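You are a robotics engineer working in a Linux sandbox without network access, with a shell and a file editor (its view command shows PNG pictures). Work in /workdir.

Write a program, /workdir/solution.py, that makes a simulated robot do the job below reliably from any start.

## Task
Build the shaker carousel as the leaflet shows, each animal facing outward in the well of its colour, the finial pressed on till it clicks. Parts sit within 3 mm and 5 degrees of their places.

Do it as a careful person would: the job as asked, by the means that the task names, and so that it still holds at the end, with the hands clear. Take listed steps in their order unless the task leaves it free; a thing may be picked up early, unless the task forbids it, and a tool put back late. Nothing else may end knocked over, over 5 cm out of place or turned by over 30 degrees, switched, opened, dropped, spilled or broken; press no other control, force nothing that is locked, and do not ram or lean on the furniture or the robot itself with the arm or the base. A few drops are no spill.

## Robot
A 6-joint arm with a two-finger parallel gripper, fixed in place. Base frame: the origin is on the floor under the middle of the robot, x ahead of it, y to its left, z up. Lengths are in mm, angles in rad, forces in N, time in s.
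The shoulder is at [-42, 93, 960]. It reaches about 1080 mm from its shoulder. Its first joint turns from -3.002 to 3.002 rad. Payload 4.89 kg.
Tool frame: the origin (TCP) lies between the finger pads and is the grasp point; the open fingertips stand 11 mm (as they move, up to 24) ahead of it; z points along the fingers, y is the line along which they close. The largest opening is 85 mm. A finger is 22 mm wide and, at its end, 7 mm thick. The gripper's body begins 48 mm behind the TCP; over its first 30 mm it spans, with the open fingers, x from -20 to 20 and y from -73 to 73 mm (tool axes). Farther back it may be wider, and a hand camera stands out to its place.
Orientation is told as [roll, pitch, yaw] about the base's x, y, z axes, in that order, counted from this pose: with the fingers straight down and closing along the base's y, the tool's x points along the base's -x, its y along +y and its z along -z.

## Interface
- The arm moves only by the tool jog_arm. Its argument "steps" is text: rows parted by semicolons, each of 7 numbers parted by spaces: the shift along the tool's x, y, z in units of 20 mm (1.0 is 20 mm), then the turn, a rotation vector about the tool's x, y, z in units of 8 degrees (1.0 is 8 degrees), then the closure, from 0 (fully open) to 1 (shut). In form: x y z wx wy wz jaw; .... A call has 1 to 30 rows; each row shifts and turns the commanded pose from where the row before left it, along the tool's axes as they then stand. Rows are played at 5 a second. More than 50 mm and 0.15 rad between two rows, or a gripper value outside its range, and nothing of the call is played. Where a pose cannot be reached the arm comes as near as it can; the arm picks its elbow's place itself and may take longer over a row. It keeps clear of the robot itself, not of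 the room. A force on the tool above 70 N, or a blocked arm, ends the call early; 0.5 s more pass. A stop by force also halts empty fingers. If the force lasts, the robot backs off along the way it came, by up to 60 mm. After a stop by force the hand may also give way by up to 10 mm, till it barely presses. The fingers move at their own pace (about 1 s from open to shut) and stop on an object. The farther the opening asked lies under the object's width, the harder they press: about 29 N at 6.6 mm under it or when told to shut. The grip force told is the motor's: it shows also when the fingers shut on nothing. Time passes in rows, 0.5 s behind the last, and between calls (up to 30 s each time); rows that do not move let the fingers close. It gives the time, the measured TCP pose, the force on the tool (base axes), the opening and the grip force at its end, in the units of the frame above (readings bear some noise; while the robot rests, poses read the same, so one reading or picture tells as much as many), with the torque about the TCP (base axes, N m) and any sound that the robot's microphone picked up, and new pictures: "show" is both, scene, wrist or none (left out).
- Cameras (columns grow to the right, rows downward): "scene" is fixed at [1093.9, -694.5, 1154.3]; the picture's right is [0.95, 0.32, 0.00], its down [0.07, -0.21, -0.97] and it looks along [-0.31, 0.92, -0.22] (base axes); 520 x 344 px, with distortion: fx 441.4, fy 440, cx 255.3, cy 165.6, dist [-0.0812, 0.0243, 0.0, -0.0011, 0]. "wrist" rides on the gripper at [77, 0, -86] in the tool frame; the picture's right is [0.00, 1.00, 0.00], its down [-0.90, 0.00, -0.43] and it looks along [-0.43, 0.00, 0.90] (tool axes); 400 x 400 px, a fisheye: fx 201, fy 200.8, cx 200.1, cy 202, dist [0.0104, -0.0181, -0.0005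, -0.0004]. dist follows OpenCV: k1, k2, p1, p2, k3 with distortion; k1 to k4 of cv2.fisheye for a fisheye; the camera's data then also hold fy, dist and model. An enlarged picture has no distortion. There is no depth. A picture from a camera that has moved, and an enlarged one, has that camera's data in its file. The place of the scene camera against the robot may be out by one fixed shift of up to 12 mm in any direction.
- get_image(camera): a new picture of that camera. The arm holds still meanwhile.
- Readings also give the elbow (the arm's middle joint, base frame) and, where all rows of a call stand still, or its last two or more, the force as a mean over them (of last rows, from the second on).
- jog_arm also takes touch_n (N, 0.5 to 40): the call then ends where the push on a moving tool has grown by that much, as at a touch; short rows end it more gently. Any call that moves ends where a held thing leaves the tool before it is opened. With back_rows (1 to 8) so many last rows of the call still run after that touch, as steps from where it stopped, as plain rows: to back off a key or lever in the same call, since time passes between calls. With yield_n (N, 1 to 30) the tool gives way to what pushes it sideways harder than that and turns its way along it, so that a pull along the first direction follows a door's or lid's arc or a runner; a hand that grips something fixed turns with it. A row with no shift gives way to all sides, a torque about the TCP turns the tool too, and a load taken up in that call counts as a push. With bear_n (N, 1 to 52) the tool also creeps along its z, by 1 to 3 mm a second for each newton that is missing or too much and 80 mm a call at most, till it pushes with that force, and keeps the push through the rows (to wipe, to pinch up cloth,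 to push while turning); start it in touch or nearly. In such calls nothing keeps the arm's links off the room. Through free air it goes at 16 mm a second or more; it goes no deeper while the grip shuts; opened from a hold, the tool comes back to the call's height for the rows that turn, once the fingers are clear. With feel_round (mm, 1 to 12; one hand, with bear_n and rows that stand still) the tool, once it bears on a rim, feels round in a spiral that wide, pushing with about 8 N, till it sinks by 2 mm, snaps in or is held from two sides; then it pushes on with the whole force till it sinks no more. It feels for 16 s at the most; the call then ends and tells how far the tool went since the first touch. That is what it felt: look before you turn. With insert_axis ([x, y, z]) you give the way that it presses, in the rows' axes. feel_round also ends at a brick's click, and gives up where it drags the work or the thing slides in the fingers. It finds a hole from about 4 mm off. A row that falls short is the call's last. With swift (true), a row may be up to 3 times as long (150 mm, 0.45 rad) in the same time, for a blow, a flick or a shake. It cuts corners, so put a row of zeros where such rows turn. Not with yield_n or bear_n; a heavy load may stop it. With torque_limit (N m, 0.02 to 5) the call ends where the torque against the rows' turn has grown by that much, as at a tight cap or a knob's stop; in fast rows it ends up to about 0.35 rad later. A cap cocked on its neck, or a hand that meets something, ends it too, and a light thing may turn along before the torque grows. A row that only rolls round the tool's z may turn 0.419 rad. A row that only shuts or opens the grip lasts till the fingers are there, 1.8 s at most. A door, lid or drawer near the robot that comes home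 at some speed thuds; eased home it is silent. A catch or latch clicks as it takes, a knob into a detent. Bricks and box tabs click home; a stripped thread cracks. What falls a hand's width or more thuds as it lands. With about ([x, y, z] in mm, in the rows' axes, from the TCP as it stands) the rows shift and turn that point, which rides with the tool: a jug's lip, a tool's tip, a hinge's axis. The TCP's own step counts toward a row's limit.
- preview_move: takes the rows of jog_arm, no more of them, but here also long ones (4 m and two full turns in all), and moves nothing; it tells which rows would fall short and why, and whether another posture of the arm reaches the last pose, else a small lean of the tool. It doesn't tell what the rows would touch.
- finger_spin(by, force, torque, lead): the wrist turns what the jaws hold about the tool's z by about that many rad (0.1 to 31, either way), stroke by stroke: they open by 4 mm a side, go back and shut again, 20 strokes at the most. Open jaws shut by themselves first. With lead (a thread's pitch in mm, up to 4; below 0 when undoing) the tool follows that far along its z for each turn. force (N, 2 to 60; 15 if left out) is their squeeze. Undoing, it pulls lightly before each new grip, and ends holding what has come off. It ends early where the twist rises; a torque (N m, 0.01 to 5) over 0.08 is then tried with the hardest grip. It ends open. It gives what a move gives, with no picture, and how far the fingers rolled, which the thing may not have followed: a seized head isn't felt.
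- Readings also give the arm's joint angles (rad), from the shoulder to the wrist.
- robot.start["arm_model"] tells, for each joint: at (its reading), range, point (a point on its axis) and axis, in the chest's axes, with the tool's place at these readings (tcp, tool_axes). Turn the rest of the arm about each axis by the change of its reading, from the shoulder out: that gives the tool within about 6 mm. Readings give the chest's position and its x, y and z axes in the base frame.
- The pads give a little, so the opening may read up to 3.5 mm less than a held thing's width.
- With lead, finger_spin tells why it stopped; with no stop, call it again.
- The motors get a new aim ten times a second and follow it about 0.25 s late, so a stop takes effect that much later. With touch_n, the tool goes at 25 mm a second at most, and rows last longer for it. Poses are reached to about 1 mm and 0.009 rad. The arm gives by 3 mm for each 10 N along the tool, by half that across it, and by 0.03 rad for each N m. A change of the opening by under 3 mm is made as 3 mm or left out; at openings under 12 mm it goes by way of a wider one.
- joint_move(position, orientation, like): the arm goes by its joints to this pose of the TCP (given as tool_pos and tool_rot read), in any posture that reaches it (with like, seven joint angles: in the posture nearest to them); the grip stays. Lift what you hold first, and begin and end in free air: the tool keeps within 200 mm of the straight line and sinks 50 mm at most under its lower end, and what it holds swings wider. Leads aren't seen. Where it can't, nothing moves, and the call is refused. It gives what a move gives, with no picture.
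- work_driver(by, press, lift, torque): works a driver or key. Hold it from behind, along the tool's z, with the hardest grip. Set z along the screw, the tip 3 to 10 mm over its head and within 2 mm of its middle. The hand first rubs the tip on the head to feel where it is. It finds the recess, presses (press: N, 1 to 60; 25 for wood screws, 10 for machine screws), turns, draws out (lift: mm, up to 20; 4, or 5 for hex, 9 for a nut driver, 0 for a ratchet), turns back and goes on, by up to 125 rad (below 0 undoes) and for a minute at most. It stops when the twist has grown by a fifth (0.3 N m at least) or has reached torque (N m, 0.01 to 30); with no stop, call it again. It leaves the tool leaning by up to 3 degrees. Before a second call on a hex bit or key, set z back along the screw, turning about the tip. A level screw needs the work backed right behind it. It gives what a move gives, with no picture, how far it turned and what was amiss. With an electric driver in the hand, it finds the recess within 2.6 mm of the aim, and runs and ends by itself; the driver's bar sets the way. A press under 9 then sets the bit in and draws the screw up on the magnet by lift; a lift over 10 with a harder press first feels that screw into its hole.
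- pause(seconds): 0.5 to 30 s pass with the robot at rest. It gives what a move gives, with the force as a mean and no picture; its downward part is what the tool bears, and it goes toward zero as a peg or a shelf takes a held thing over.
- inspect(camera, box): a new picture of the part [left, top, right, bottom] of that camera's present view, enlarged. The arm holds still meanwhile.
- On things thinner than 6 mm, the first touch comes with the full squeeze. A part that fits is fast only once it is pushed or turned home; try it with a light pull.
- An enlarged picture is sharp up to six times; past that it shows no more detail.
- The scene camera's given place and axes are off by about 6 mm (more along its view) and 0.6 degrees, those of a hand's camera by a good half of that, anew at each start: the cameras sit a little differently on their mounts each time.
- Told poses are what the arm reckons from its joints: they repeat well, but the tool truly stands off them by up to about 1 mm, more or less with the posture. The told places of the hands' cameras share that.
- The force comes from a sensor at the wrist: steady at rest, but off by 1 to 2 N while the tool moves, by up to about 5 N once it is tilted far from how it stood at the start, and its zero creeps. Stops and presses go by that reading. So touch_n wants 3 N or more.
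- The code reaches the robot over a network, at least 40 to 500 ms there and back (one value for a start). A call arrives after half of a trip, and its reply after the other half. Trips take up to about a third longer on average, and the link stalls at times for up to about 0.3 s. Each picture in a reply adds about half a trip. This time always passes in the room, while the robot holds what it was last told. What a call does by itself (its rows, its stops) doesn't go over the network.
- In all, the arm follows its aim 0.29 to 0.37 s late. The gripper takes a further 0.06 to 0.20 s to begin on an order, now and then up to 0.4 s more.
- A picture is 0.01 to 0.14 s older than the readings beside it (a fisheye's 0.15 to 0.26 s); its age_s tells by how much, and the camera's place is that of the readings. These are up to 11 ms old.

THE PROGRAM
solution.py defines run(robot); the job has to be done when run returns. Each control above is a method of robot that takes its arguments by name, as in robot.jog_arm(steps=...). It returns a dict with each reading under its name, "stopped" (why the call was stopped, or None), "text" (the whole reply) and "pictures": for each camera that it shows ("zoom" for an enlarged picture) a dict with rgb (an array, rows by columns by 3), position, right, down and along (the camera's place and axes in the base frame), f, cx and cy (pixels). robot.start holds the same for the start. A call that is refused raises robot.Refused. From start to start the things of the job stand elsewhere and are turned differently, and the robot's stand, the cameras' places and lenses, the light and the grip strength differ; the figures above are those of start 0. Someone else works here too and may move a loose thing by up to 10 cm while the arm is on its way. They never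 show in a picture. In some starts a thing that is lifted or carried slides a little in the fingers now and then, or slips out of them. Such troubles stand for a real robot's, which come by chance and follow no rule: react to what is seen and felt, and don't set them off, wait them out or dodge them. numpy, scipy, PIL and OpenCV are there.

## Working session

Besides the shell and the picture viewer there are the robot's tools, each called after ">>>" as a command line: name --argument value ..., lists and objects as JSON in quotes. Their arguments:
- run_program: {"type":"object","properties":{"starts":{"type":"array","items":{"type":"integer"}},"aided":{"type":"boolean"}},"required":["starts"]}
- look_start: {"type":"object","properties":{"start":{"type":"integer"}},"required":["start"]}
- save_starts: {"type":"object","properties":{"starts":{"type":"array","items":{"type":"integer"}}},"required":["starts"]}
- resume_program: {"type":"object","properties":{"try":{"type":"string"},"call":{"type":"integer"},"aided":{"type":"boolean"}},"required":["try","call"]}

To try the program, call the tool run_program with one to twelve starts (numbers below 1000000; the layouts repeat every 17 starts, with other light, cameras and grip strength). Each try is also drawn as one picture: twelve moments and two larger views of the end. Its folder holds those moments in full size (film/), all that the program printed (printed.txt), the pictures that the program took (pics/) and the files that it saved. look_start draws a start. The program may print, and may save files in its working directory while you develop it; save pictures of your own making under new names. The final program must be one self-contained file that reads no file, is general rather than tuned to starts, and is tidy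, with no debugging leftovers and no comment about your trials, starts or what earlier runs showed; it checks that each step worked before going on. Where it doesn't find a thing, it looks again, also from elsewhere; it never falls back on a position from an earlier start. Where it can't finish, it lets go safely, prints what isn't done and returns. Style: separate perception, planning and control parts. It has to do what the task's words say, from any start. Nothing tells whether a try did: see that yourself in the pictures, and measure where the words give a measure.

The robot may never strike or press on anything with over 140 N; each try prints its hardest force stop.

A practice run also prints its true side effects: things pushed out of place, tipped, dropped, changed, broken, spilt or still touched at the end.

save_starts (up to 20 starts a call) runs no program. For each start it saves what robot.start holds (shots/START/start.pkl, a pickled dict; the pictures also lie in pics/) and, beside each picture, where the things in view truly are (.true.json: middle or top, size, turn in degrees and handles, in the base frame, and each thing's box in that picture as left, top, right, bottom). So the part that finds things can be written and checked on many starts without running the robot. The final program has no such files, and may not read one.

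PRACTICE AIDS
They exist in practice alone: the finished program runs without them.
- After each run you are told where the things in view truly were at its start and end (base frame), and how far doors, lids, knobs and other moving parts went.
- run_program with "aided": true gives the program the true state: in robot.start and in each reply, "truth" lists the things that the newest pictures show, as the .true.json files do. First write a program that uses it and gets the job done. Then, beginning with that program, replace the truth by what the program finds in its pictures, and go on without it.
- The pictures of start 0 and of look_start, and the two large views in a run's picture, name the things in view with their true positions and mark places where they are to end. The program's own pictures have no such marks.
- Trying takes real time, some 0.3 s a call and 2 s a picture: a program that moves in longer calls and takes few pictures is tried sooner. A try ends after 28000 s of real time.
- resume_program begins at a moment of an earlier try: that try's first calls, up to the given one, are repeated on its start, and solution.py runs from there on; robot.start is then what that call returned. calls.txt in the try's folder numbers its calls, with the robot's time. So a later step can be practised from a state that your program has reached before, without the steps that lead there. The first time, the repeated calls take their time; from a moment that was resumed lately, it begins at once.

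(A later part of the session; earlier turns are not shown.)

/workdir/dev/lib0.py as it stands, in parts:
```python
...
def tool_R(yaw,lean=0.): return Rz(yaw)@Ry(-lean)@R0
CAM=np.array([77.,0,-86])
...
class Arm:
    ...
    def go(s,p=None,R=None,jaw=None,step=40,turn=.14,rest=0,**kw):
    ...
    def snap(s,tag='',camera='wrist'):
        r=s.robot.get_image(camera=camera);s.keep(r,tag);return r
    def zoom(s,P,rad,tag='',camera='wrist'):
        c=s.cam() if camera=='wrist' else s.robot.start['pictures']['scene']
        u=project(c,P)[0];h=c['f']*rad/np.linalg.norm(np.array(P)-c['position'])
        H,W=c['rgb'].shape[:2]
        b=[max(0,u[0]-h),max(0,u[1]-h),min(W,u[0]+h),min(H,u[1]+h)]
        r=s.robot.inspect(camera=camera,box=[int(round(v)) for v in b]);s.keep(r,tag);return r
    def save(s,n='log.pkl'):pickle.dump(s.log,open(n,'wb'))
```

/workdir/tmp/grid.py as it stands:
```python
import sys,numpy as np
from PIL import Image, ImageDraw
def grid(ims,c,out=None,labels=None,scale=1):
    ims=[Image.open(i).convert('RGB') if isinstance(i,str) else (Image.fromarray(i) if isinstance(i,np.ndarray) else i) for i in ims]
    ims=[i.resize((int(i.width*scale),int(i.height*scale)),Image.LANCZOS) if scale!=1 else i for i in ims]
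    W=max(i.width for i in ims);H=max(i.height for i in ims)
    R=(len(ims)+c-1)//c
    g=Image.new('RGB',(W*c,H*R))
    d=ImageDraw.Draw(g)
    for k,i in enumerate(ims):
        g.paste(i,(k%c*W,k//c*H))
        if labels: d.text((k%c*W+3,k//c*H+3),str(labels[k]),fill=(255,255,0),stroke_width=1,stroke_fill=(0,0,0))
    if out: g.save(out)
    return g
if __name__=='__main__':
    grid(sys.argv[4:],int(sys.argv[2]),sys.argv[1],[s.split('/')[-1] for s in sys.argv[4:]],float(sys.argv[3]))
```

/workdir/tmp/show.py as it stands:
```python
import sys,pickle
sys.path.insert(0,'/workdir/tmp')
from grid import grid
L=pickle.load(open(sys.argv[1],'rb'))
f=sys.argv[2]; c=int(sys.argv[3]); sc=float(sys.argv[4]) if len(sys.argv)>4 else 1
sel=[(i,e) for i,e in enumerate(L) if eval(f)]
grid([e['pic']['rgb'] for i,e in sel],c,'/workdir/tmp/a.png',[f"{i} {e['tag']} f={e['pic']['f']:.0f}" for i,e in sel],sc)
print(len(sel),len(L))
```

View /workdir/tmp/b.png

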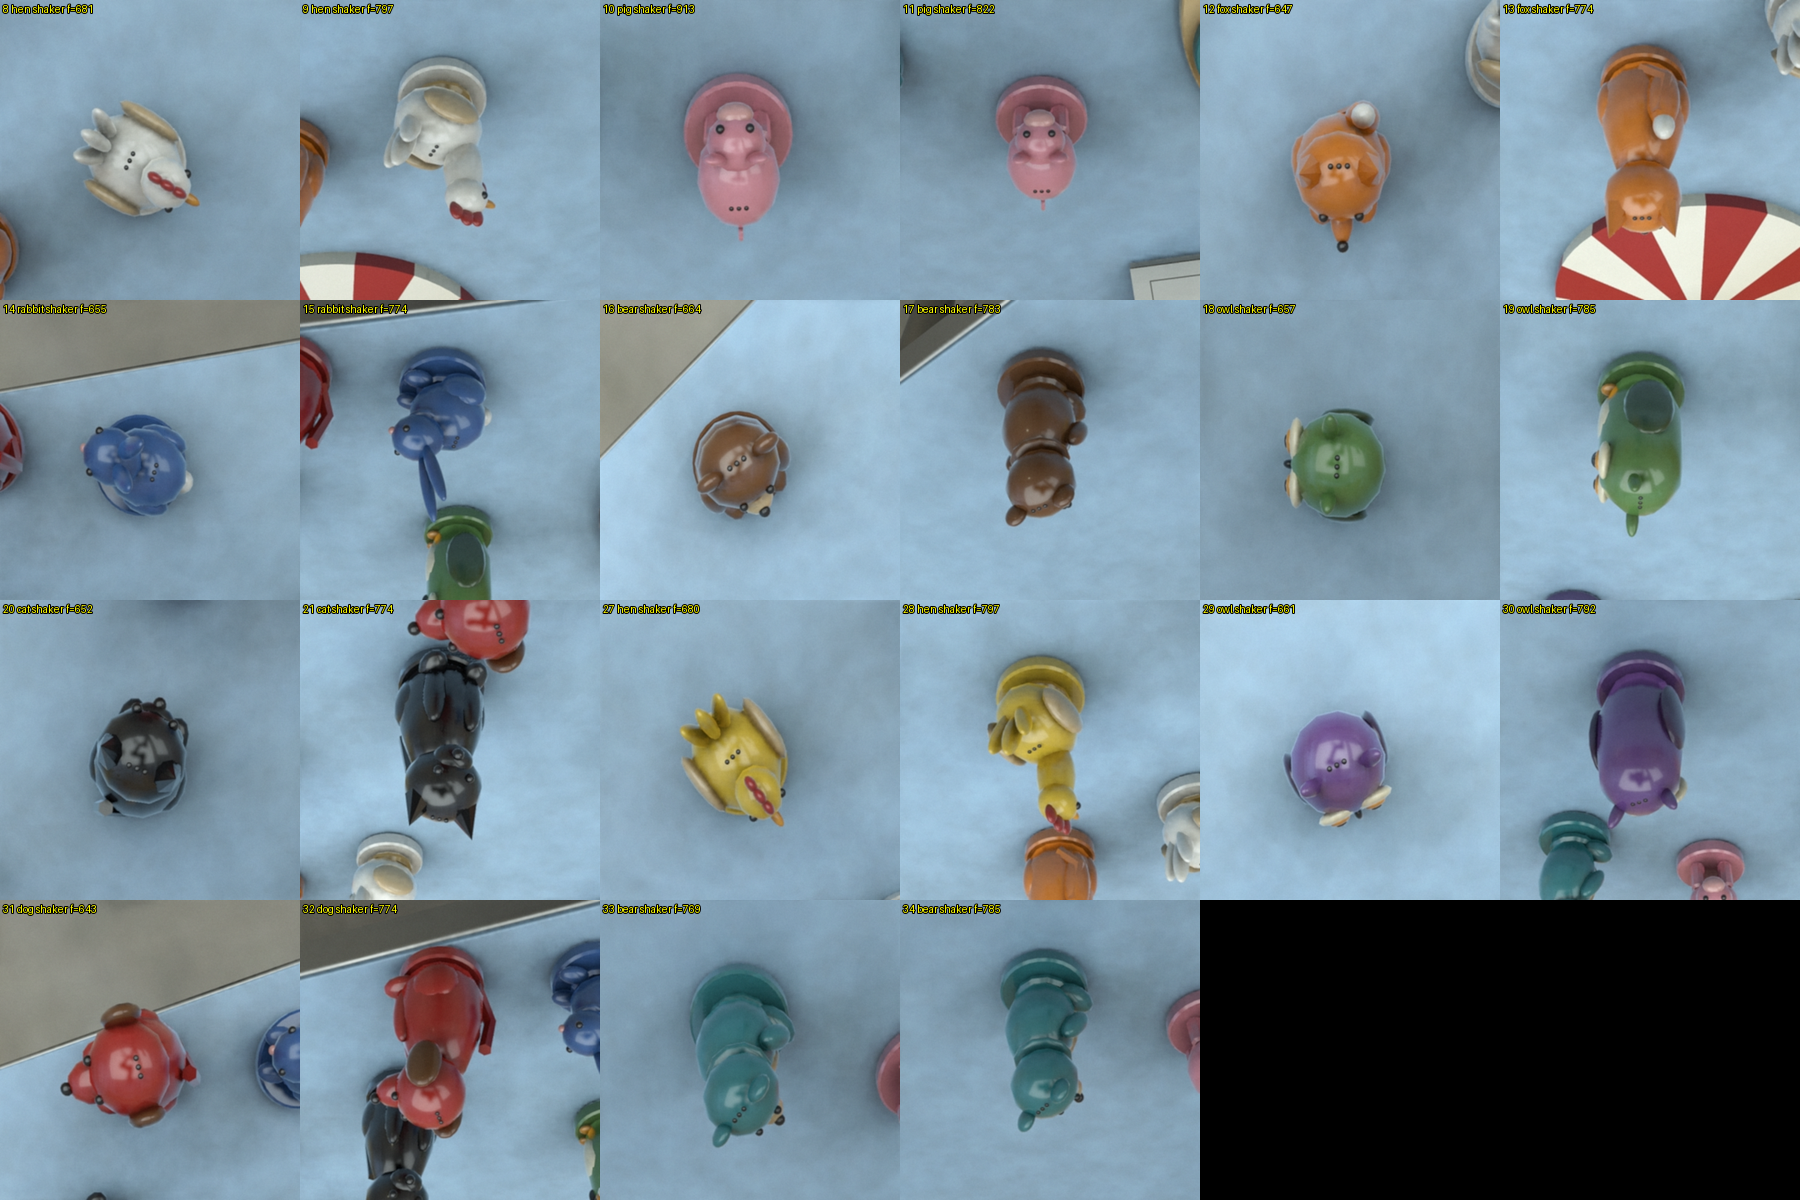

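View /workdir/tmp/a.png

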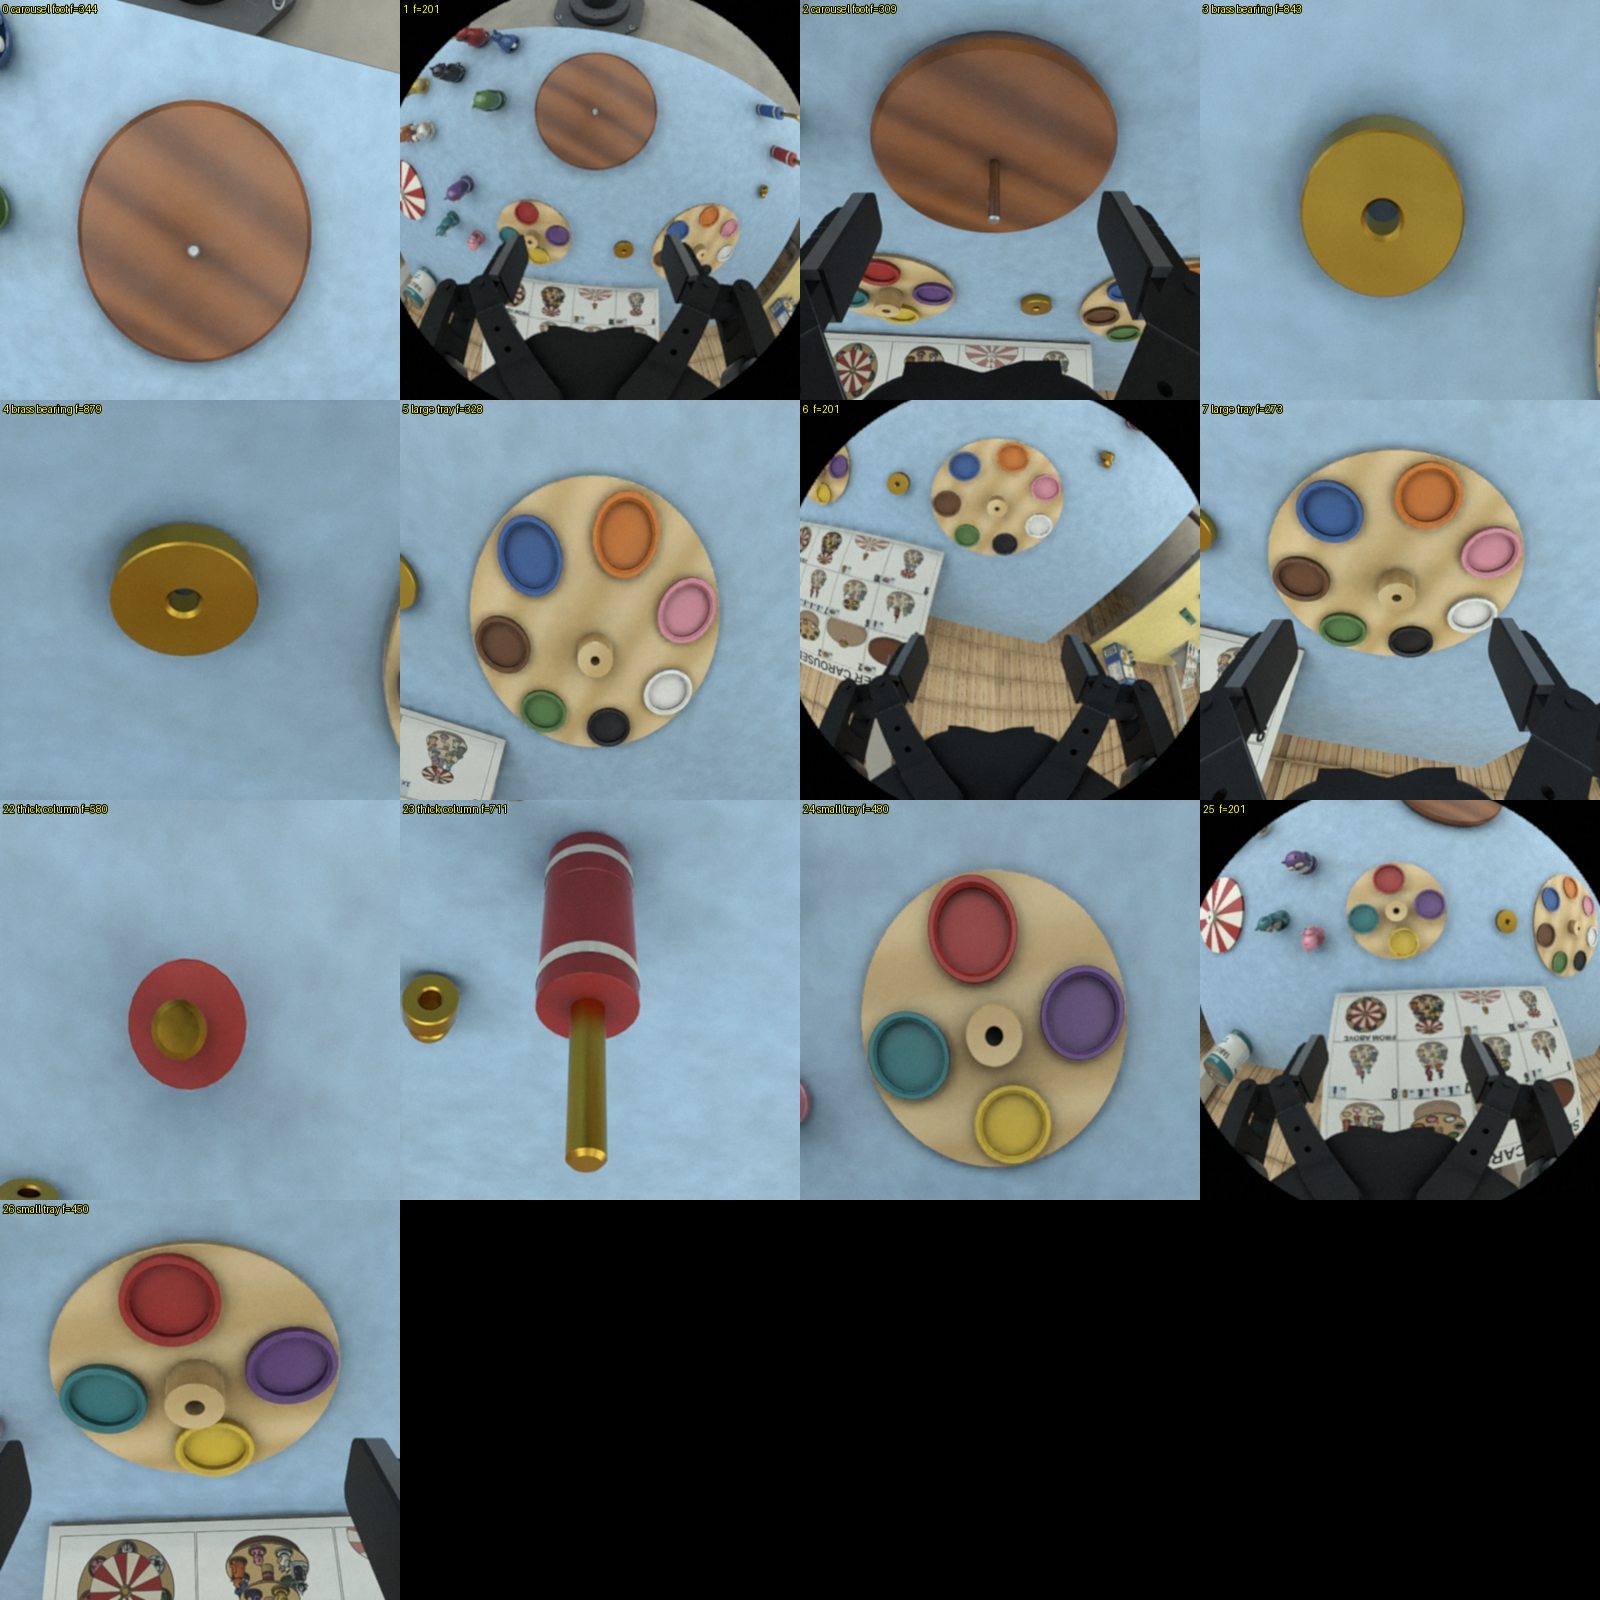

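```bash
cd /workdir; cat >> dev/lib0.py <<'E'
def ik(p,R):
    z,x=R[:,2],R[:,0]
    W=np.array(p)-242*z-[60,0,960];r=np.hypot(*W[:2])
    if r<200:return None
    q1=np.arctan2(W[1],W[0])-np.arcsin(134/r);n=np.array([-np.sin(q1),np.cos(q1),0]);u=np.array([np.cos(q1),np.sin(q1),0])
    d=np.cross(z,n);d/=np.linalg.norm(d);V=W-100*d;D=np.hypot(V@u,V[2])
    if D>816:return None
    q4=np.arccos((D*D-425**2-392**2)/(2*425*392));q2=np.arctan2(V@u,V[2])-np.arctan2(392*np.sin(q4),425+392*np.cos(q4))
    return np.array([q1,q2,D,q4,q2+q4+np.arctan2(d[2],d@u),np.arccos(n@z),np.arctan2(np.cross(-d,x)@z,-d@x)])
def ok(p,R):
    q=ik(p,R);return q is not None and 330<q[2]<808 and abs(q[6])<2.95 and .5<q[5]<2.6
def transit(a,p,R,zsafe=980):
    q0=ik(a.p,a.R);q1=ik(p,R)
    def yaw_of(p,R,q): return q[0]-q[6]
    y0=a.last['joint angles'][0]-a.last['joint angles'][6];y1=yaw_of(p,R,q1)
    if abs(y1-y0)>2.2:
        m=(a.p+p)/2;m[2]=max(a.p[2],p[2],900);r=np.hypot(m[0]-60,m[1])
        if r>820:m[:2]=[60,0]+(m[:2]-[60,0])*820/r
        a.go(m,tool_R((y0+y1)/2))
    a.go(p,R,rest=2)
def orbit(a,c,rad,tag,dist=230,az=range(-150,151,60),leans=(.6,),top=True):
    c=np.array(c,float);b=np.arctan2(c[1],c[0]-60)
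    views=[(np.radians(y),l) for l in leans for y in az]
    if top:views.insert(len(views)//2,(0.,None))
    for y,l in views:
        if l is None: R=tool_R(b+y);cam=c+[0,0,dist]
        else:
            R=tool_R(b+y,l);cam=c-dist*(R@[-.43,0,.9])
        p=cam-R@CAM
        if ok(p,R) and p[2]>850:
            transit(a,p,R);a.zoom(c,rad,tag)
E
cat > tmp/t.py <<'E'
exec(open('/workdir/dev/lib0.py').read())
L=pickle.load(open('/workdir/runs/004_start7/log.pkl','rb'))
for e in L[:8]: print(np.round(ik(e['p'],e['R']),3),e['q'])
for e in L[:12]:
    c=e['pic'];M=np.array([c['right'],c['down'],c['along']]).T
    print(np.round(e['R'].T@(c['position']-e['p']),2),np.round((e['R'].T@M).ravel(),4))
# far parts from scene pictures
def ground(pic,u,z):
    K=np.array([[pic['f'],0,pic['cx']],[0,pic['fy'],pic['cy']],[0,0,1]])
    x=cv2.undistortPoints(np.array([[u]],float),K,pic['dist'])[0,0]
    d=x[0]*pic['right']+x[1]*pic['down']+pic['along'];return pic['position']+d*(z-pic['position'][2])/d[2]
for s,pts in {7:dict(canopy=(889-520,944-688),thin=(655-520,848-688),finial=(698-520,836-688)),0:dict(canopy=(360,209)),1:dict(canopy=(892-520,233)),3:dict(thin=(157,593-344),finial=(115,617-344),canopy=(301,505-344)),16:dict(canopy=(886-520,917-688)),9:dict(canopy=(253,124),thin=(265,279)),10:dict(canopy=(828-520,115),finial=(745-520,213),thin=(727-520,226)),15:dict(canopy=(367,908-688)),12:dict(canopy=(265,466-344))}.items():
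    pic=pickle.load(open(f'/workdir/shots/{s}/start.pkl','rb'))['pictures']['scene']
    for k,u in pts.items():
        P=ground(pic,u,747);print(s,k,P.round(),np.hypot(P[0]-60,P[1]).round())
E
python3 tmp/t.py
```

```text
[-2.90000e-02  3.47000e-01  5.77055e+02  1.57500e+00  1.92100e+00
  1.57100e+00 -2.11000e-01] [-0.03, 0.347, 0.0, 1.574, 1.922, 1.571, -0.211]
[-2.90000e-02  3.47000e-01  5.77055e+02  1.57500e+00  1.92100e+00
  1.57100e+00 -2.11000e-01] [-0.03, 0.347, 0.0, 1.574, 1.922, 1.571, -0.211]
[-1.30000e-01  1.27000e-01  3.41567e+02  2.28200e+00  2.59900e+00
  1.51100e+00 -3.13000e-01] [-0.131, 0.127, 0.0, 2.283, 2.597, 1.51, -0.314]
[ 6.30000e-02  6.98000e-01  6.36264e+02  1.35700e+00  2.48600e+00
  1.48500e+00 -1.70000e-01] [0.063, 0.698, 0.0, 1.358, 2.487, 1.485, -0.169]
[ 6.00000e-02  6.59000e-01  6.06236e+02  1.47100e+00  2.32900e+00
  1.53400e+00 -1.89000e-01] [0.061, 0.66, 0.0, 1.47, 2.328, 1.534, -0.188]
[ 2.69000e-01  6.12000e-01  6.66826e+02  1.23300e+00  2.27600e+00
  1.49500e+00 -1.68000e-01] [0.269, 0.613, 0.0, 1.232, 2.276, 1.494, -0.168]
[ 2.69000e-01  6.12000e-01  6.66826e+02  1.23300e+00  2.27600e+00
  1.49500e+00 -1.68000e-01] [0.269, 0.613, 0.0, 1.232, 2.276, 1.494, -0.168]
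[ 2.7300e-01  7.4100e-01  6.4489e+02  1.3230e+00  2.2650e+00  1.5340e+00
 -1.7700e-01] [0.274, 0.74, 0.0, 1.323, 2.264, 1.534, -0.176]
[ 76.25   0.61 -85.8 ] [ 1.000e-03 -9.032e-01 -4.292e-01  1.000e+00  7.000e-04  8.000e-04
 -4.000e-04 -4.292e-01  9.032e-01]
[ 76.25   0.61 -85.8 ] [ 1.000e-03 -9.032e-01 -4.293e-01  1.000e+00  7.000e-04  8.000e-04
 -4.000e-04 -4.293e-01  9.031e-01]
[ 76.4    0.39 -85.69] [ 1.1000e-03 -9.0380e-01 -4.2800e-01  1.0001e+00  4.0000e-04  1.5000e-03
 -1.3000e-03 -4.2790e-01  9.0380e-01]
[ 76.57   0.62 -85.44] [ 5.000e-04 -9.029e-01 -4.300e-01  1.000e+00  4.000e-04  2.000e-04
  0.000e+00 -4.299e-01  9.029e-01]
[ 76.33   0.79 -85.45] [ 1.100e-03 -9.040e-01 -4.276e-01  1.000e+00  1.100e-03  2.000e-04
  2.000e-04 -4.276e-01  9.040e-01]
[ 76.3    0.38 -85.53] [-6.0000e-04 -9.0340e-01 -4.2890e-01  1.0001e+00 -1.2000e-03  9.0000e-04
 -1.4000e-03 -4.2890e-01  9.0340e-01]
[ 76.26   0.38 -85.62] [-6.0000e-04 -9.0340e-01 -4.2880e-01  1.0001e+00 -1.2000e-03  1.1000e-03
 -1.5000e-03 -4.2890e-01  9.0340e-01]
[ 76.15   0.59 -85.81] [-5.000e-04 -9.035e-01 -4.284e-01  1.000e+00 -5.000e-04  1.000e-04
 -4.000e-04 -4.284e-01  9.035e-01]
[ 76.95   0.68 -85.96] [-3.000e-04 -9.033e-01 -4.290e-01  1.000e+00 -3.000e-04 -2.000e-04
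  1.000e-04 -4.289e-01  9.034e-01]
[ 76.59   0.96 -85.88] [ 1.000e-03 -9.036e-01 -4.285e-01  1.000e+00  1.600e-03 -9.000e-04
  1.400e-03 -4.284e-01  9.036e-01]
[ 77.12   0.79 -85.61] [ 2.000e-04 -9.027e-01 -4.302e-01  1.000e+00  1.000e-04  5.000e-04
 -4.000e-04 -4.301e-01  9.028e-01]
[ 76.46   0.78 -85.38] [ 1.600e-03 -9.036e-01 -4.287e-01  1.000e+00  1.100e-03  1.200e-03
 -6.000e-04 -4.287e-01  9.035e-01]
7 canopy [ 806. -364.  747.] 830.0
7 thin [492. 415. 747.] 599.0
7 finial [652. 494. 747.] 771.0
0 canopy [995. 547. 747.] 1083.0
1 canopy [1018.  473.  747.] 1069.0
3 thin [ 59. 809. 747.] 809.0
3 finial [-45. 851. 747.] 858.0
3 canopy [877. 513. 747.] 964.0
16 canopy [1041.  254.  747.] 1013.0
9 canopy [1040.  335.  747.] 1036.0
9 thin [278. 568. 747.] 609.0
10 canopy [1069.  395.  747.] 1084.0
10 finial [428. 590. 747.] 696.0
10 thin [373. 622. 747.] 697.0
15 canopy [883. 427. 747.] 927.0
12 canopy [1030.  398.  747.] 1049.0
```

```bash
cd /workdir; cat dev/lib0.py - > solution.py <<'E'
def run(robot):
    a=Arm(robot);T=robot.start['truth']
    a.go([600,0,950],tool_R(0),rest=2)
    def rep(s):
        r=robot.jog_arm(steps=s);a.last=r;print(s,'|',r['time_s'],r['tool_pos'],r['tool_rot'],r['joint angles'],r['force'])
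    for s in ['0 0 0 0 0 0 0']*3+['0.02 0 0 0 0 0 0']*5+['-0.02 0 0 0 0 0 0']*5+['0 0.02 0 0 0 0 0']*5+['0 -0.02 0 0 0 0 0']*5+['0 0 0.02 0 0 0 0']*4+['0 0 0 0 0 .05 0']*4+['0 0 0 0.02 0 0 0']*4: rep(s)
    for i in range(3):
        r=a.snap();print(r.keys(),r['pictures']['wrist']['position'],r['pictures']['wrist']['along'])
    for i in range(4): a.go([650,50,900],tool_R(.5),rest=2)
    for j in (.2,.4,.6,.8,1,.5,.45,.4,0): a.go(jaw=j,rest=3);a.snap('jaw')
    a.zoom([1100,100,800],300,'leaflet')
    for name,c,rad in(('canopy',[806,-364,750],110),('thin',[492,415,790],75),('finial',[652,494,750],35),('thick',[568,489,790],75),('foot',[601,101,770],120),('small',[853,14,750],100),('large',[831,377,750],135),('bearing',[854,204,745],35)):
        orbit(a,c,rad,name,dist=260 if rad>50 else 230,leans=(.5,))
    a.save()
E
```

```text
(no output)
```

>>> run_program --starts '[7]' --aided true

```text
start 7: the program ran to its end; ended at 189 s after 127 calls; force stops 0; side effects: none; picture: runs/005_start7/film.png
truly, at the start (base frame, mm): carousel foot middle [601.0, 101.0, 778.0], turned 71.0 degrees; brass bearing middle [854.0, 204.0, 745.0], turned -132.0 degrees; large tray middle [831.0, 377.0, 754.0], turned 177.0 degrees; hen shaker middle [653.0, -239.0, 771.0], turned 129.0 degrees; pig shaker middle [891.0, -123.0, 761.0], turned -97.0 degrees; fox shaker middle [656.0, -317.0, 778.0], turned 63.0 degrees; rabbit shaker middle [496.0, -63.0, 776.0], turned -26.0 degrees; bear shaker middle [500.0, -361.0, 775.0], turned 83.0 degrees; owl shaker middle [598.0, -70.0, 774.0], turned -11.0 degrees; cat shaker middle [544.0, -168.0, 778.0], turned -130.0 degrees; thick column middle [568.0, 489.0, 796.0], turned -133.0 degrees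; small tray middle [853.0, 14.0, 754.0], turned 104.0 degrees; hen shaker middle [556.0, -272.0, 771.0], turned 100.0 degrees; owl shaker middle [763.0, -135.0, 774.0], turned 104.0 degrees; dog shaker middle [479.0, -127.0, 778.0], turned -2.0 degrees; bear shaker middle [855.0, -190.0, 775.0], turned 130.0 degrees
truly, at the end (base frame, mm): carousel foot middle [601.0, 101.0, 778.0], turned 71.0 degrees; brass bearing middle [854.0, 204.0, 745.0], turned -132.0 degrees; large tray middle [831.0, 377.0, 754.0], turned 177.0 degrees; hen shaker middle [653.0, -239.0, 771.0], turned 129.0 degrees; pig shaker middle [891.0, -123.0, 761.0], turned -97.0 degrees; fox shaker middle [656.0, -317.0, 778.0], turned 63.0 degrees; rabbit shaker middle [496.0, -63.0, 776.0], turned -26.0 degrees; bear shaker middle [500.0, -361.0, 775.0], turned 83.0 degrees; owl shaker middle [598.0, -70.0, 774.0], turned -11.0 degrees; cat shaker middle [544.0, -168.0, 778.0], turned -130.0 degrees; thick column middle [568.0, 489.0, 796.0], turned -133.0 degrees; small tray middle [853.0, 14.0, 754.0], turned 104.0 degrees; hen shaker middle [556.0, -272.0, 771.0], turned 100.0 degrees; owl shaker middle [763.0, -135.0, 774.0], turned 104.0 degrees; dog shaker middle [479.0, -127.0, 778.0], turned -2.0 degrees; bear shaker middle [855.0, -190.0, 775.0], turned 130.0 degrees
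0.1  0.1 -0.1] [ 0.005 -0.    -0.004] F [-0.6, 0.2, -0.2] w 85.2 None q [0.25, 0.508, 0.0, 1.56, 2.07, 1.566, 0.302]
go [678.1 167.  883.2] err [-0.3 -0.2  0.7] [-0.005 -0.006 -0.004] F [0.2, -1.2, -0.1] w 85.2 None q [0.152, 0.712, 0.0, 1.232, 1.513, 1.831, 2.648]
go [582.4 200.8 883.2] err [-0.7 -0.3  1. ] [ 0.003  0.005 -0.   ] F [-1.1, -0.9, 0.5] w 85.2 None q [0.332, 0.412, 0.0, 1.831, 2.159, 2.059, 1.737]
go [676.7 115.1 944. ] err [ 0.6  0.8 -0.2] [-0.005 -0.001  0.003] F [-0.7, 0.1, -0.6] w 85.2 None q [-0.028, 0.386, 0.0, 1.63, 2.016, 1.576, -0.215]
go [619.6   1.2 883.2] err [ 0.1 -0.  -0.3] [-0.001 -0.    -0.004] F [0.5, 1.0, -1.2] w 85.2 None q [-0.421, 0.389, 0.0, 1.803, 1.894, 1.164, -2.234]
go [735.5  58.3 900. ] err [-0.4  0.6  0.3] [0.002 0.    0.001] F [-0.8, -0.9, -0.7] w 85.2 None q [-0.112, 0.538, 0.0, 1.518, 2.056, 1.569, -0.236]
go [851.2 115.5 863.2] err [-1.   0.2 -0.1] [-0.001  0.003  0.001] F [-1.3, -1.0, 0.9] w 85.2 None q [0.122, 0.934, 0.0, 0.979, 1.854, 2.068, 1.688]
go [764.2  63.2 863.2] err [-0.1  0.2 -0.4] [-0.001 -0.002 -0.002] F [-1.9, 0.6, 0.7] w 85.2 None q [-0.023, 0.592, 0.0, 1.782, 2.824, 1.798, 0.431]
go [930.   15.4 924. ] err [ 0.5  0.2 -0.5] [ 0.002 -0.001  0.001] F [-0.5, -0.2, -0.3] w 85.2 None q [-0.138, 1.045, 0.0, 0.546, 1.593, 1.569, -0.157]
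go [766.  -38.3 863.2] err [ 0.3 -0.7  0.5] [0.004 0.001 0.004] F [-0.8, 1.9, -1.0] w 85.2 None q [-0.382, 0.56, 0.0, 1.787, 2.662, 1.176, -0.862]
go [854.8 -87.5 863.2] err [-0.2  0.4 -0.3] [-0.004 -0.    -0.003] F [-0.5, 0.5, -1.0] w 85.2 None q [-0.412, 0.923, 0.0, 0.955, 1.658, 1.122, -2.047]
go [820.5 190.5 900. ] err [-1.  -0.4 -0.3] [ 0.002  0.    -0.002] F [-0.6, -0.5, 0.2] w 85.2 None q [0.073, 0.778, 0.0, 1.107, 1.883, 1.569, -0.18]
go [786.4 468.2 863.2] err [-0.7 -0.2  0.2] [0.004 0.002 0.006] F [-1.8, -0.7, 0.4] w 85.2 None q [0.55, 1.14, 0.0, 0.578, 1.667, 2.065, 1.674]
go [729.7 384.  863.2] err [-0.1  0.3  0.6] [-0.005 -0.004 -0.005] F [-2.6, 0.8, 0.9] w 85.2 None q [0.421, 0.703, 0.0, 1.564, 2.719, 1.805, 0.438]
go [774.3 292.8 863.2] err [-0.  -0.2 -0.2] [-0.002 -0.001 -0.001] F [-1.3, 1.3, -0.4] w 85.2 None q [0.096, 0.679, 0.0, 1.576, 2.59, 1.194, -0.817]
go [875.6 285.8 863.2] err [ 0.7  0.4 -0.2] [-0.001  0.004  0.004] F [0.5, 0.2, -1.3] w 85.2 None q [0.056, 1.155, 0.0, 0.506, 1.447, 1.115, -2.023]
go [928.6 223.2 889. ] err [-0.7  0.  -0.3] [ 0.    -0.002  0.002] F [-0.6, 0.2, -0.2] w 85.2 None q [0.101, 1.185, 0.0, 0.36, 1.546, 1.571, -0.152]
```

```bash
cd /workdir; head -58 runs/005_start7/printed.txt | cut -c1-260; python3 tmp/show.py runs/005_start7/log.pkl "e['tag'] in ('canopy','thin','finial','thick')" 6 0.8
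```

```text
go [600.   0. 950.] err [-0.4  0.2  0.2] [0. 0. 0.] F [0.4, -0.2, 0.0] w 85.2 None q [-0.25, 0.183, 0.0, 1.88, 2.063, 1.571, -0.25]
0 0 0 0 0 0 0 | 3.4 [599.7, 0.2, 950.3] [0.0, 0.0, 0.0] [-0.25, 0.183, 0.0, 1.88, 2.063, 1.571, -0.25] [0.4, -0.2, 0.0]
0 0 0 0 0 0 0 | 4.5 [599.6, 0.2, 950.3] [0.0, 0.0, 0.0] [-0.25, 0.183, 0.0, 1.88, 2.063, 1.571, -0.25] [0.2, -0.2, 0.2]
0 0 0 0 0 0 0 | 5.6 [599.7, 0.2, 950.3] [0.0, 0.0, 0.0] [-0.25, 0.183, 0.0, 1.88, 2.063, 1.571, -0.25] [0.2, -0.1, 0.0]
0.02 0 0 0 0 0 0 | 6.7 [599.6, 0.2, 950.3] [0.0, 0.0, 0.0] [-0.25, 0.183, 0.0, 1.88, 2.063, 1.571, -0.25] [0.3, -0.3, 0.0]
0.02 0 0 0 0 0 0 | 7.7 [599.6, 0.2, 950.3] [0.0, 0.0, 0.0] [-0.25, 0.183, 0.0, 1.88, 2.063, 1.571, -0.25] [0.3, -0.2, -0.2]
0.02 0 0 0 0 0 0 | 8.8 [598.7, 0.8, 950.3] [0.0, 0.0, 0.0] [-0.25, 0.182, 0.0, 1.883, 2.063, 1.571, -0.25] [0.5, 0.0, 0.2]
0.02 0 0 0 0 0 0 | 9.9 [598.3, -0.3, 950.3] [0.0, 0.0, 0.0] [-0.251, 0.18, 0.0, 1.883, 2.065, 1.571, -0.251] [0.3, -0.1, -0.3]
0.02 0 0 0 0 0 0 | 10.9 [597.4, -0.0, 950.4] [0.0, 0.0, 0.0] [-0.251, 0.178, 0.0, 1.887, 2.065, 1.571, -0.251] [0.3, -0.1, -0.1]
-0.02 0 0 0 0 0 0 | 12.0 [598.2, -0.3, 950.4] [0.0, 0.0, 0.0] [-0.251, 0.18, 0.0, 1.883, 2.063, 1.571, -0.251] [-0.4, 0.1, -0.1]
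-0.02 0 0 0 0 0 0 | 13.1 [598.2, -0.3, 950.5] [0.0, 0.0, 0.0] [-0.251, 0.18, 0.0, 1.883, 2.063, 1.571, -0.251] [-0.5, 0.0, -0.2]
-0.02 0 0 0 0 0 0 | 14.2 [598.2, -0.3, 950.5] [0.0, 0.0, 0.0] [-0.251, 0.18, 0.0, 1.883, 2.063, 1.571, -0.251] [-0.4, 0.0, -0.3]
-0.02 0 0 0 0 0 0 | 15.3 [599.8, 0.2, 950.4] [0.0, 0.0, 0.0] [-0.25, 0.183, 0.0, 1.88, 2.063, 1.571, -0.25] [-0.2, 0.1, -0.7]
-0.02 0 0 0 0 0 0 | 16.4 [599.8, 0.2, 950.5] [0.0, 0.0, 0.0] [-0.25, 0.183, 0.0, 1.88, 2.063, 1.571, -0.25] [-0.3, -0.1, -0.7]
0 0.02 0 0 0 0 0 | 17.5 [599.8, 0.2, 950.5] [0.0, 0.0, 0.0] [-0.25, 0.183, 0.0, 1.88, 2.063, 1.571, -0.25] [-0.3, -0.1, -0.8]
0 0.02 0 0 0 0 0 | 18.6 [600.1, 1.4, 950.3] [0.0, 0.0, 0.0] [-0.248, 0.185, 0.0, 1.88, 2.063, 1.571, -0.248] [0.1, -0.1, -0.9]
0 0.02 0 0 0 0 0 | 19.6 [600.1, 1.3, 950.4] [0.0, 0.0, 0.0] [-0.248, 0.185, 0.0, 1.88, 2.063, 1.571, -0.248] [0.1, 0.0, -0.8]
0 0.02 0 0 0 0 0 | 20.7 [600.1, 1.3, 950.4] [0.0, 0.0, 0.0] [-0.248, 0.185, 0.0, 1.88, 2.063, 1.571, -0.248] [0.1, 0.1, -1.0]
0 0.02 0 0 0 0 0 | 21.8 [599.6, 2.2, 950.5] [0.0, 0.0, 0.0] [-0.246, 0.183, 0.0, 1.88, 2.063, 1.571, -0.246] [-0.6, 0.3, -0.2]
0 -0.02 0 0 0 0 0 | 22.8 [599.7, 2.1, 950.4] [0.0, 0.0, 0.0] [-0.246, 0.183, 0.0, 1.88, 2.063, 1.571, -0.246] [-0.5, 0.4, -0.1]
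0 -0.02 0 0 0 0 0 | 23.9 [599.3, 1.3, 950.2] [0.0, 0.0, 0.0] [-0.248, 0.183, 0.0, 1.881, 2.063, 1.571, -0.248] [-0.4, -0.2, -0.5]
0 -0.02 0 0 0 0 0 | 24.9 [600.1, 1.0, 950.2] [0.0, 0.0, 0.0] [-0.25, 0.185, 0.0, 1.878, 2.063, 1.571, -0.248] [-0.6, 0.1, -0.1]
0 -0.02 0 0 0 0 0 | 26.0 [600.1, 1.1, 950.2] [0.0, 0.0, 0.0] [-0.25, 0.185, 0.0, 1.878, 2.063, 1.571, -0.248] [-0.6, -0.1, -0.4]
0 -0.02 0 0 0 0 0 | 27.0 [600.0, -0.0, 950.4] [0.0, 0.0, 0.0] [-0.251, 0.183, 0.0, 1.88, 2.063, 1.571, -0.25] [-0.4, 0.5, -0.5]
0 0 0.02 0 0 0 0 | 28.1 [600.0, -0.0, 950.3] [0.0, 0.0, 0.0] [-0.251, 0.183, 0.0, 1.88, 2.063, 1.571, -0.25] [-0.7, 0.4, -0.1]
0 0 0.02 0 0 0 0 | 29.1 [599.8, -0.0, 949.4] [0.0, 0.0, 0.0] [-0.251, 0.185, 0.0, 1.881, 2.066, 1.571, -0.25] [-1.0, -0.2, -0.5]
0 0 0.02 0 0 0 0 | 30.2 [599.8, -0.0, 949.4] [0.0, 0.0, 0.0] [-0.251, 0.185, 0.0, 1.881, 2.066, 1.571, -0.25] [-0.8, 0.0, -0.6]
0 0 0.02 0 0 0 0 | 31.2 [599.5, 0.1, 948.5] [0.0, 0.0, 0.0] [-0.251, 0.187, 0.0, 1.883, 2.068, 1.571, -0.25] [-0.9, -0.1, -0.6]
0 0 0 0 0 .05 0 | 32.3 [599.5, 0.1, 948.7] [0.0, 0.0, -0.009] [-0.251, 0.185, 0.0, 1.883, 2.068, 1.571, -0.241] [-0.5, 0.3, -0.3]
0 0 0 0 0 .05 0 | 33.6 [599.5, 0.1, 948.7] [0.0, 0.0, -0.009] [-0.251, 0.185, 0.0, 1.881, 2.068, 1.571, -0.241] [-0.5, 0.2, -0.4]
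0 0 0 0 0 .05 0 | 34.7 [599.5, 0.1, 948.7] [0.0, 0.0, -0.017] [-0.251, 0.185, 0.0, 1.881, 2.068, 1.571, -0.232] [-0.4, 0.2, -0.6]
0 0 0 0 0 .05 0 | 35.8 [599.5, 0.1, 948.7] [0.0, 0.0, -0.026] [-0.251, 0.185, 0.0, 1.881, 2.068, 1.571, -0.223] [-0.4, -0.4, -0.3]
0 0 0 0.02 0 0 0 | 36.8 [599.5, 0.1, 948.7] [0.0, 0.0, -0.026] [-0.251, 0.185, 0.0, 1.881, 2.068, 1.571, -0.223] [-0.4, -0.4, -0.4]
0 0 0 0.02 0 0 0 | 38.0 [599.5, 0.1, 948.7] [0.0, 0.0, -0.026] [-0.251, 0.185, 0.0, 1.881, 2.068, 1.571, -0.223] [-0.3, -0.3, -0.4]
0 0 0 0.02 0 0 0 | 39.0 [599.5, 0.2, 948.7] [-0.009, 0.004, -0.026] [-0.246, 0.187, 0.0, 1.88, 2.065, 1.58, -0.22] [-0.2, 0.3, -0.1]
0 0 0 0.02 0 0 0 | 40.1 [599.6, 0.2, 948.7] [-0.009, 0.004, -0.026] [-0.246, 0.187, 0.0, 1.88, 2.065, 1.58, -0.22] [-0.1, 0.0, 0.1]
dict_keys(['stopped', 'text', 'taken', 'truth', 'pictures']) [ 523.7    3.9 1034.6] [ 0.4249 -0.0184 -0.9051]
dict_keys(['stopped', 'text', 'taken', 'truth', 'pictures']) [ 523.7    3.9 1034.6] [ 0.4249 -0.0184 -0.9051]
dict_keys(['stopped', 'text', 'taken', 'truth', 'pictures']) [ 523.7    3.9 1034.7] [ 0.4249 -0.0184 -0.9051]
go [650.  50. 900.] err [ 0.6 -0.2 -0.2] [-0.005  0.002 -0.001] F [-0.1, -0.4, 0.5] w 85.2 None q [-0.141, 0.361, 0.0, 1.791, 2.152, 1.576, -0.641]
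go [650.  50. 900.] err [ 0.5 -0.3 -0.2] [ 0.003 -0.002 -0.001] F [-0.4, 0.0, 0.0] w 85.2 None q [-0.145, 0.36, 0.0, 1.794, 2.155, 1.567, -0.644]
go [650.  50. 900.] err [-0.4  0.2  0.1] [ 0.003 -0.002 -0.001] F [-0.3, 0.4, -0.1] w 85.2 None q [-0.145, 0.358, 0.0, 1.798, 2.157, 1.567, -0.644]
go [650.  50. 900.] err [-0.3  0.2  0.1] [-0.005  0.001 -0.001] F [-0.3, -0.3, 0.5] w 85.2 None q [-0.141, 0.36, 0.0, 1.794, 2.154, 1.576, -0.641]
go [649.7  50.2 900.1] err [0. 0. 0.] [0. 0. 0.] F [-0.5, -0.1, 0.7] w 68.4 None q [-0.141, 0.36, 0.0, 1.794, 2.154, 1.576, -0.641]
go [649.7  50.2 900.1] err [0.  0.1 0. ] [0. 0. 0.] F [-0.5, -0.3, 0.5] w 51.3 None q [-0.141, 0.36, 0.0, 1.794, 2.154, 1.576, -0.641]
go [649.7  50.3 900.1] err [ 0.  -0.1  0. ] [0. 0. 0.] F [-0.5, -0.2, 0.5] w 34.5 None q [-0.141, 0.36, 0.0, 1.794, 2.154, 1.576, -0.641]
go [649.7  50.2 900.1] err [0.  0.1 0. ] [0. 0. 0.] F [-0.4, -0.3, 0.5] w 17.1 None q [-0.141, 0.36, 0.0, 1.794, 2.154, 1.576, -0.641]
go [649.7  50.3 900.1] err [ 0.  -0.1  0. ] [0. 0. 0.] F [-0.5, -0.2, 0.4] w 0.0 None q [-0.141, 0.36, 0.0, 1.794, 2.154, 1.576, -0.641]
go [649.7  50.2 900.1] err [0. 0. 0.] [0. 0. 0.] F [-0.5, -0.2, 0.4] w 42.9 None q [-0.141, 0.36, 0.0, 1.794, 2.154, 1.576, -0.641]
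go [649.7  50.2 900.1] err [0. 0. 0.] [0. 0. 0.] F [-0.6, -0.2, 0.4] w 46.8 None q [-0.141, 0.36, 0.0, 1.794, 2.154, 1.576, -0.641]
go [649.7  50.2 900.1] err [0.  0.  0.1] [0. 0. 0.] F [-0.5, -0.4, 0.2] w 50.7 None q [-0.141, 0.36, 0.0, 1.794, 2.154, 1.576, -0.641]
go [649.7  50.2 900.2] err [0. 0. 0.] [0. 0. 0.] F [-0.4, -0.4, 0.4] w 85.2 None q [-0.141, 0.36, 0.0, 1.794, 2.154, 1.576, -0.641]
go [ 750.1 -111.3  900.2] err [ 0.2 -0.4  0.1] [ 0.003  0.    -0.001] F [-0.2, 0.2, 0.0] w 85.2 None q [-0.354, 0.585, 0.0, 1.442, 2.025, 1.569, 0.415]
go [ 850.5 -272.8  863.2] err [0.4 0.6 1.1] [ 0.    -0.002  0.007] F [-0.8, -1.4, 0.5] w 85.2 None q [-0.354, 1.038, 0.0, 0.775, 1.765, 2.068, 1.677]
go [ 749.3 -279.8  863.2] err [1.1 0.6 0. ] [-0.003 -0.    -0.006] F [-1.7, -0.3, 0.8] w 85.2 None q [-0.49, 0.656, 0.0, 1.658, 2.765, 1.803, 0.44]
go [ 704.8 -371.1  863.2] err [-0.2 -0.1 -0.8] [-0.002 -0.001 -0.001] F [-1.7, 1.2, 0.7] w 85.2 None q [-0.829, 0.628, 0.0, 1.674, 2.63, 1.187, -0.834]
go [ 761.5 -455.2  863.2] err [ 0.  -0.1 -0.3] [-0.001  0.     0.002] F [-0.3, 1.7, -1.3] w 85.2 None q [-0.867, 1.038, 0.0, 0.735, 1.557, 1.117, -2.035]
go [640.9  28.6 903.2] err [-0.6 -0.1  2. ] [-0.003 -0.001 -0.002] F [-0.4, -0.3, -0.3] w 85.2 None q [-0.183, 0.33, 0.0, 1.822, 2.152, 1.573, 0.19]
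16 43
```

View /workdir/tmp/a.png

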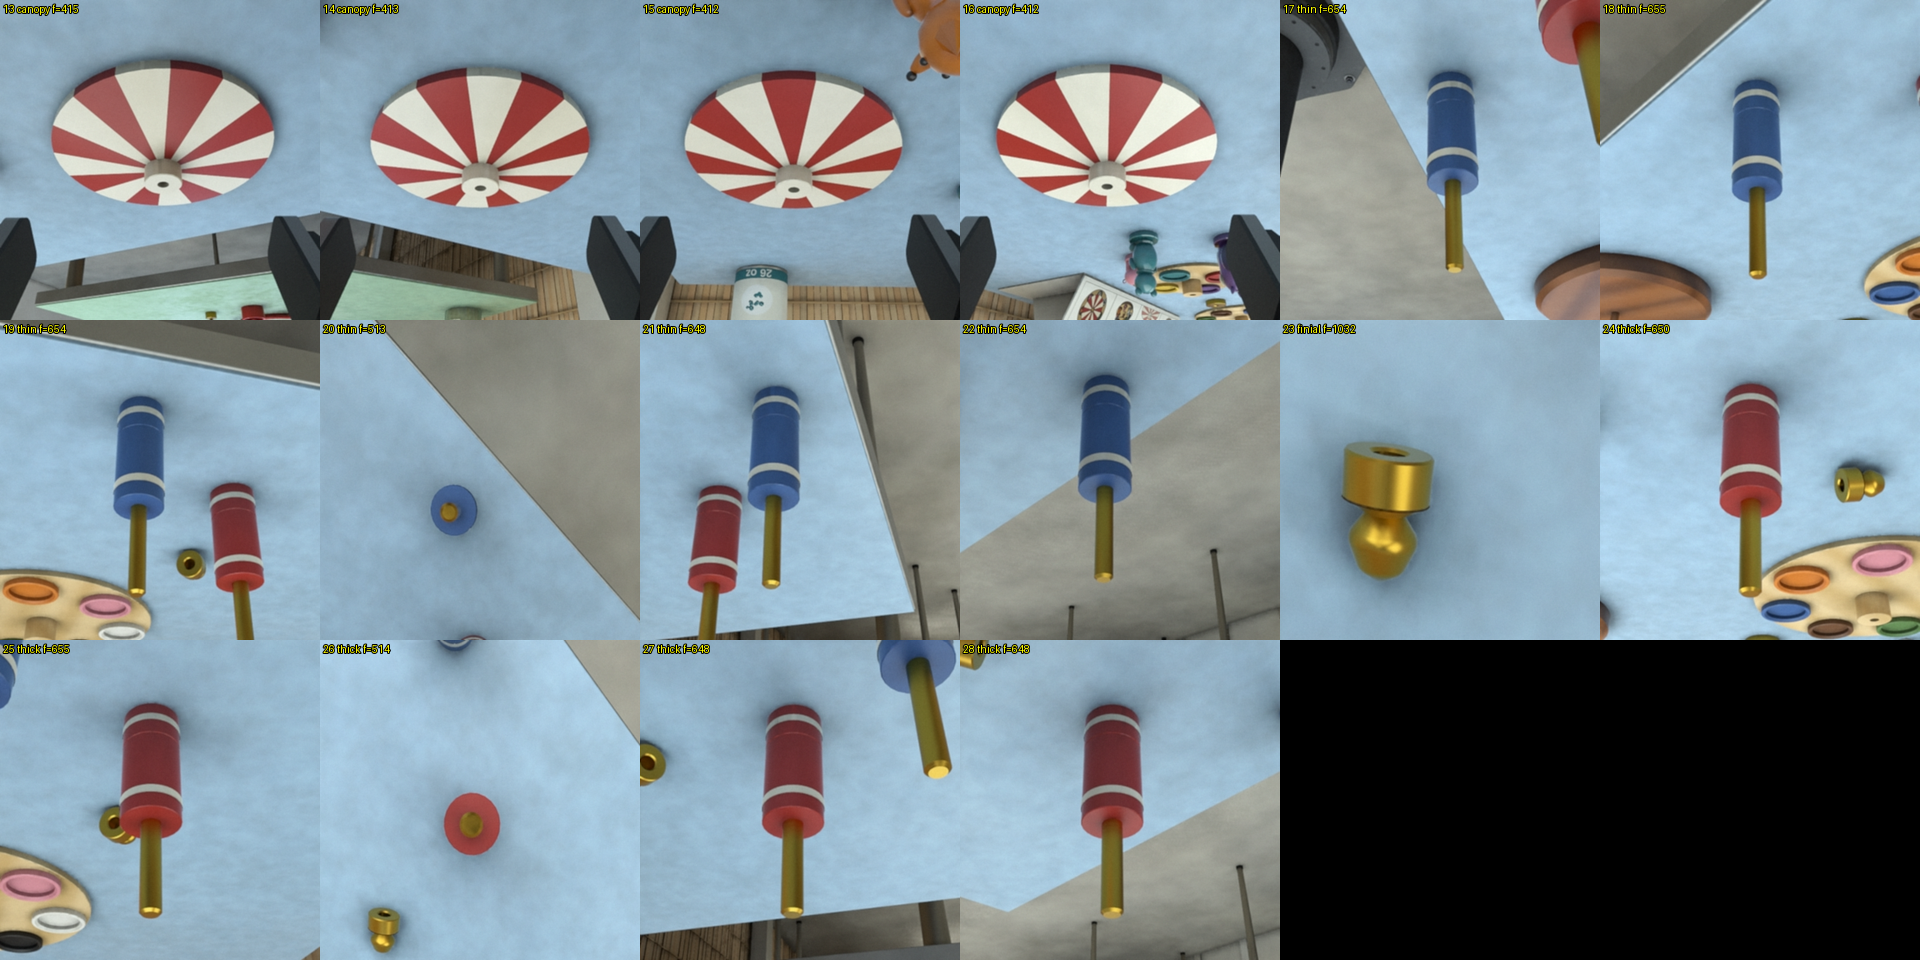

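```bash
cd /workdir; cat > tmp/t.py <<'E'
exec(open('/workdir/dev/lib0.py').read())
for f in ('004','005'):
  L=pickle.load(open(f'/workdir/runs/{f}_start7/log.pkl','rb'))
  A=np.vstack([np.hstack([e['R'],np.eye(3)]) for e in L]);b=np.hstack([e['pic']['position']-e['p'] for e in L])
  x=np.linalg.lstsq(A,b,rcond=None)[0];print(x.round(2),(A@x-b).std(),np.abs(A@x-b).max())
  x=np.linalg.lstsq(A[:,:3],b,rcond=None)[0];print(x.round(2),(A[:,:3]@x-b).std(),np.abs(A[:,:3]@x-b).max())
E
python3 tmp/t.py
sed -i 's/p\[2\]>850/p[2]>840/' dev/lib0.py
cat dev/lib0.py - > solution.py <<'E'
def run(robot):
    a=Arm(robot);T=robot.start['truth']
    a.go([600,0,950],tool_R(0),rest=2)
    seen=set()
    for t in sorted(T,key=lambda t:np.hypot(t['centre'][0]-60,t['centre'][1])):
        c=np.array(t['centre'])
        if 'shaker' in t['name'] and t['name'] not in seen and np.hypot(c[0]-60,c[1])<720:
            seen.add(t['name'])
            orbit(a,c,48,t['name'],dist=240,az=range(-160,161,40),leans=(.58,))
        if t['name']=='carousel foot':orbit(a,c,120,'foot',dist=280,leans=(.3,))
        if t['name']=='brass bearing':orbit(a,c,35,'bearing',dist=230,leans=(.3,))
    a.save()
E
```

```text
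[ 7.689e+01  2.000e-02 -8.604e+01  4.300e-01  7.200e-01 -2.800e-01] 0.1627607452917889 0.35695349563884804
[ 76.6    0.73 -85.7 ] 0.23045094445183062 0.707916808211067
[ 7.673e+01 -1.000e-02 -8.623e+01  2.600e-01  8.300e-01 -5.800e-01] 0.153070146461583 0.3917155227228122
[ 76.6    0.39 -85.66] 0.40420198144764413 1.5051937117045497
```

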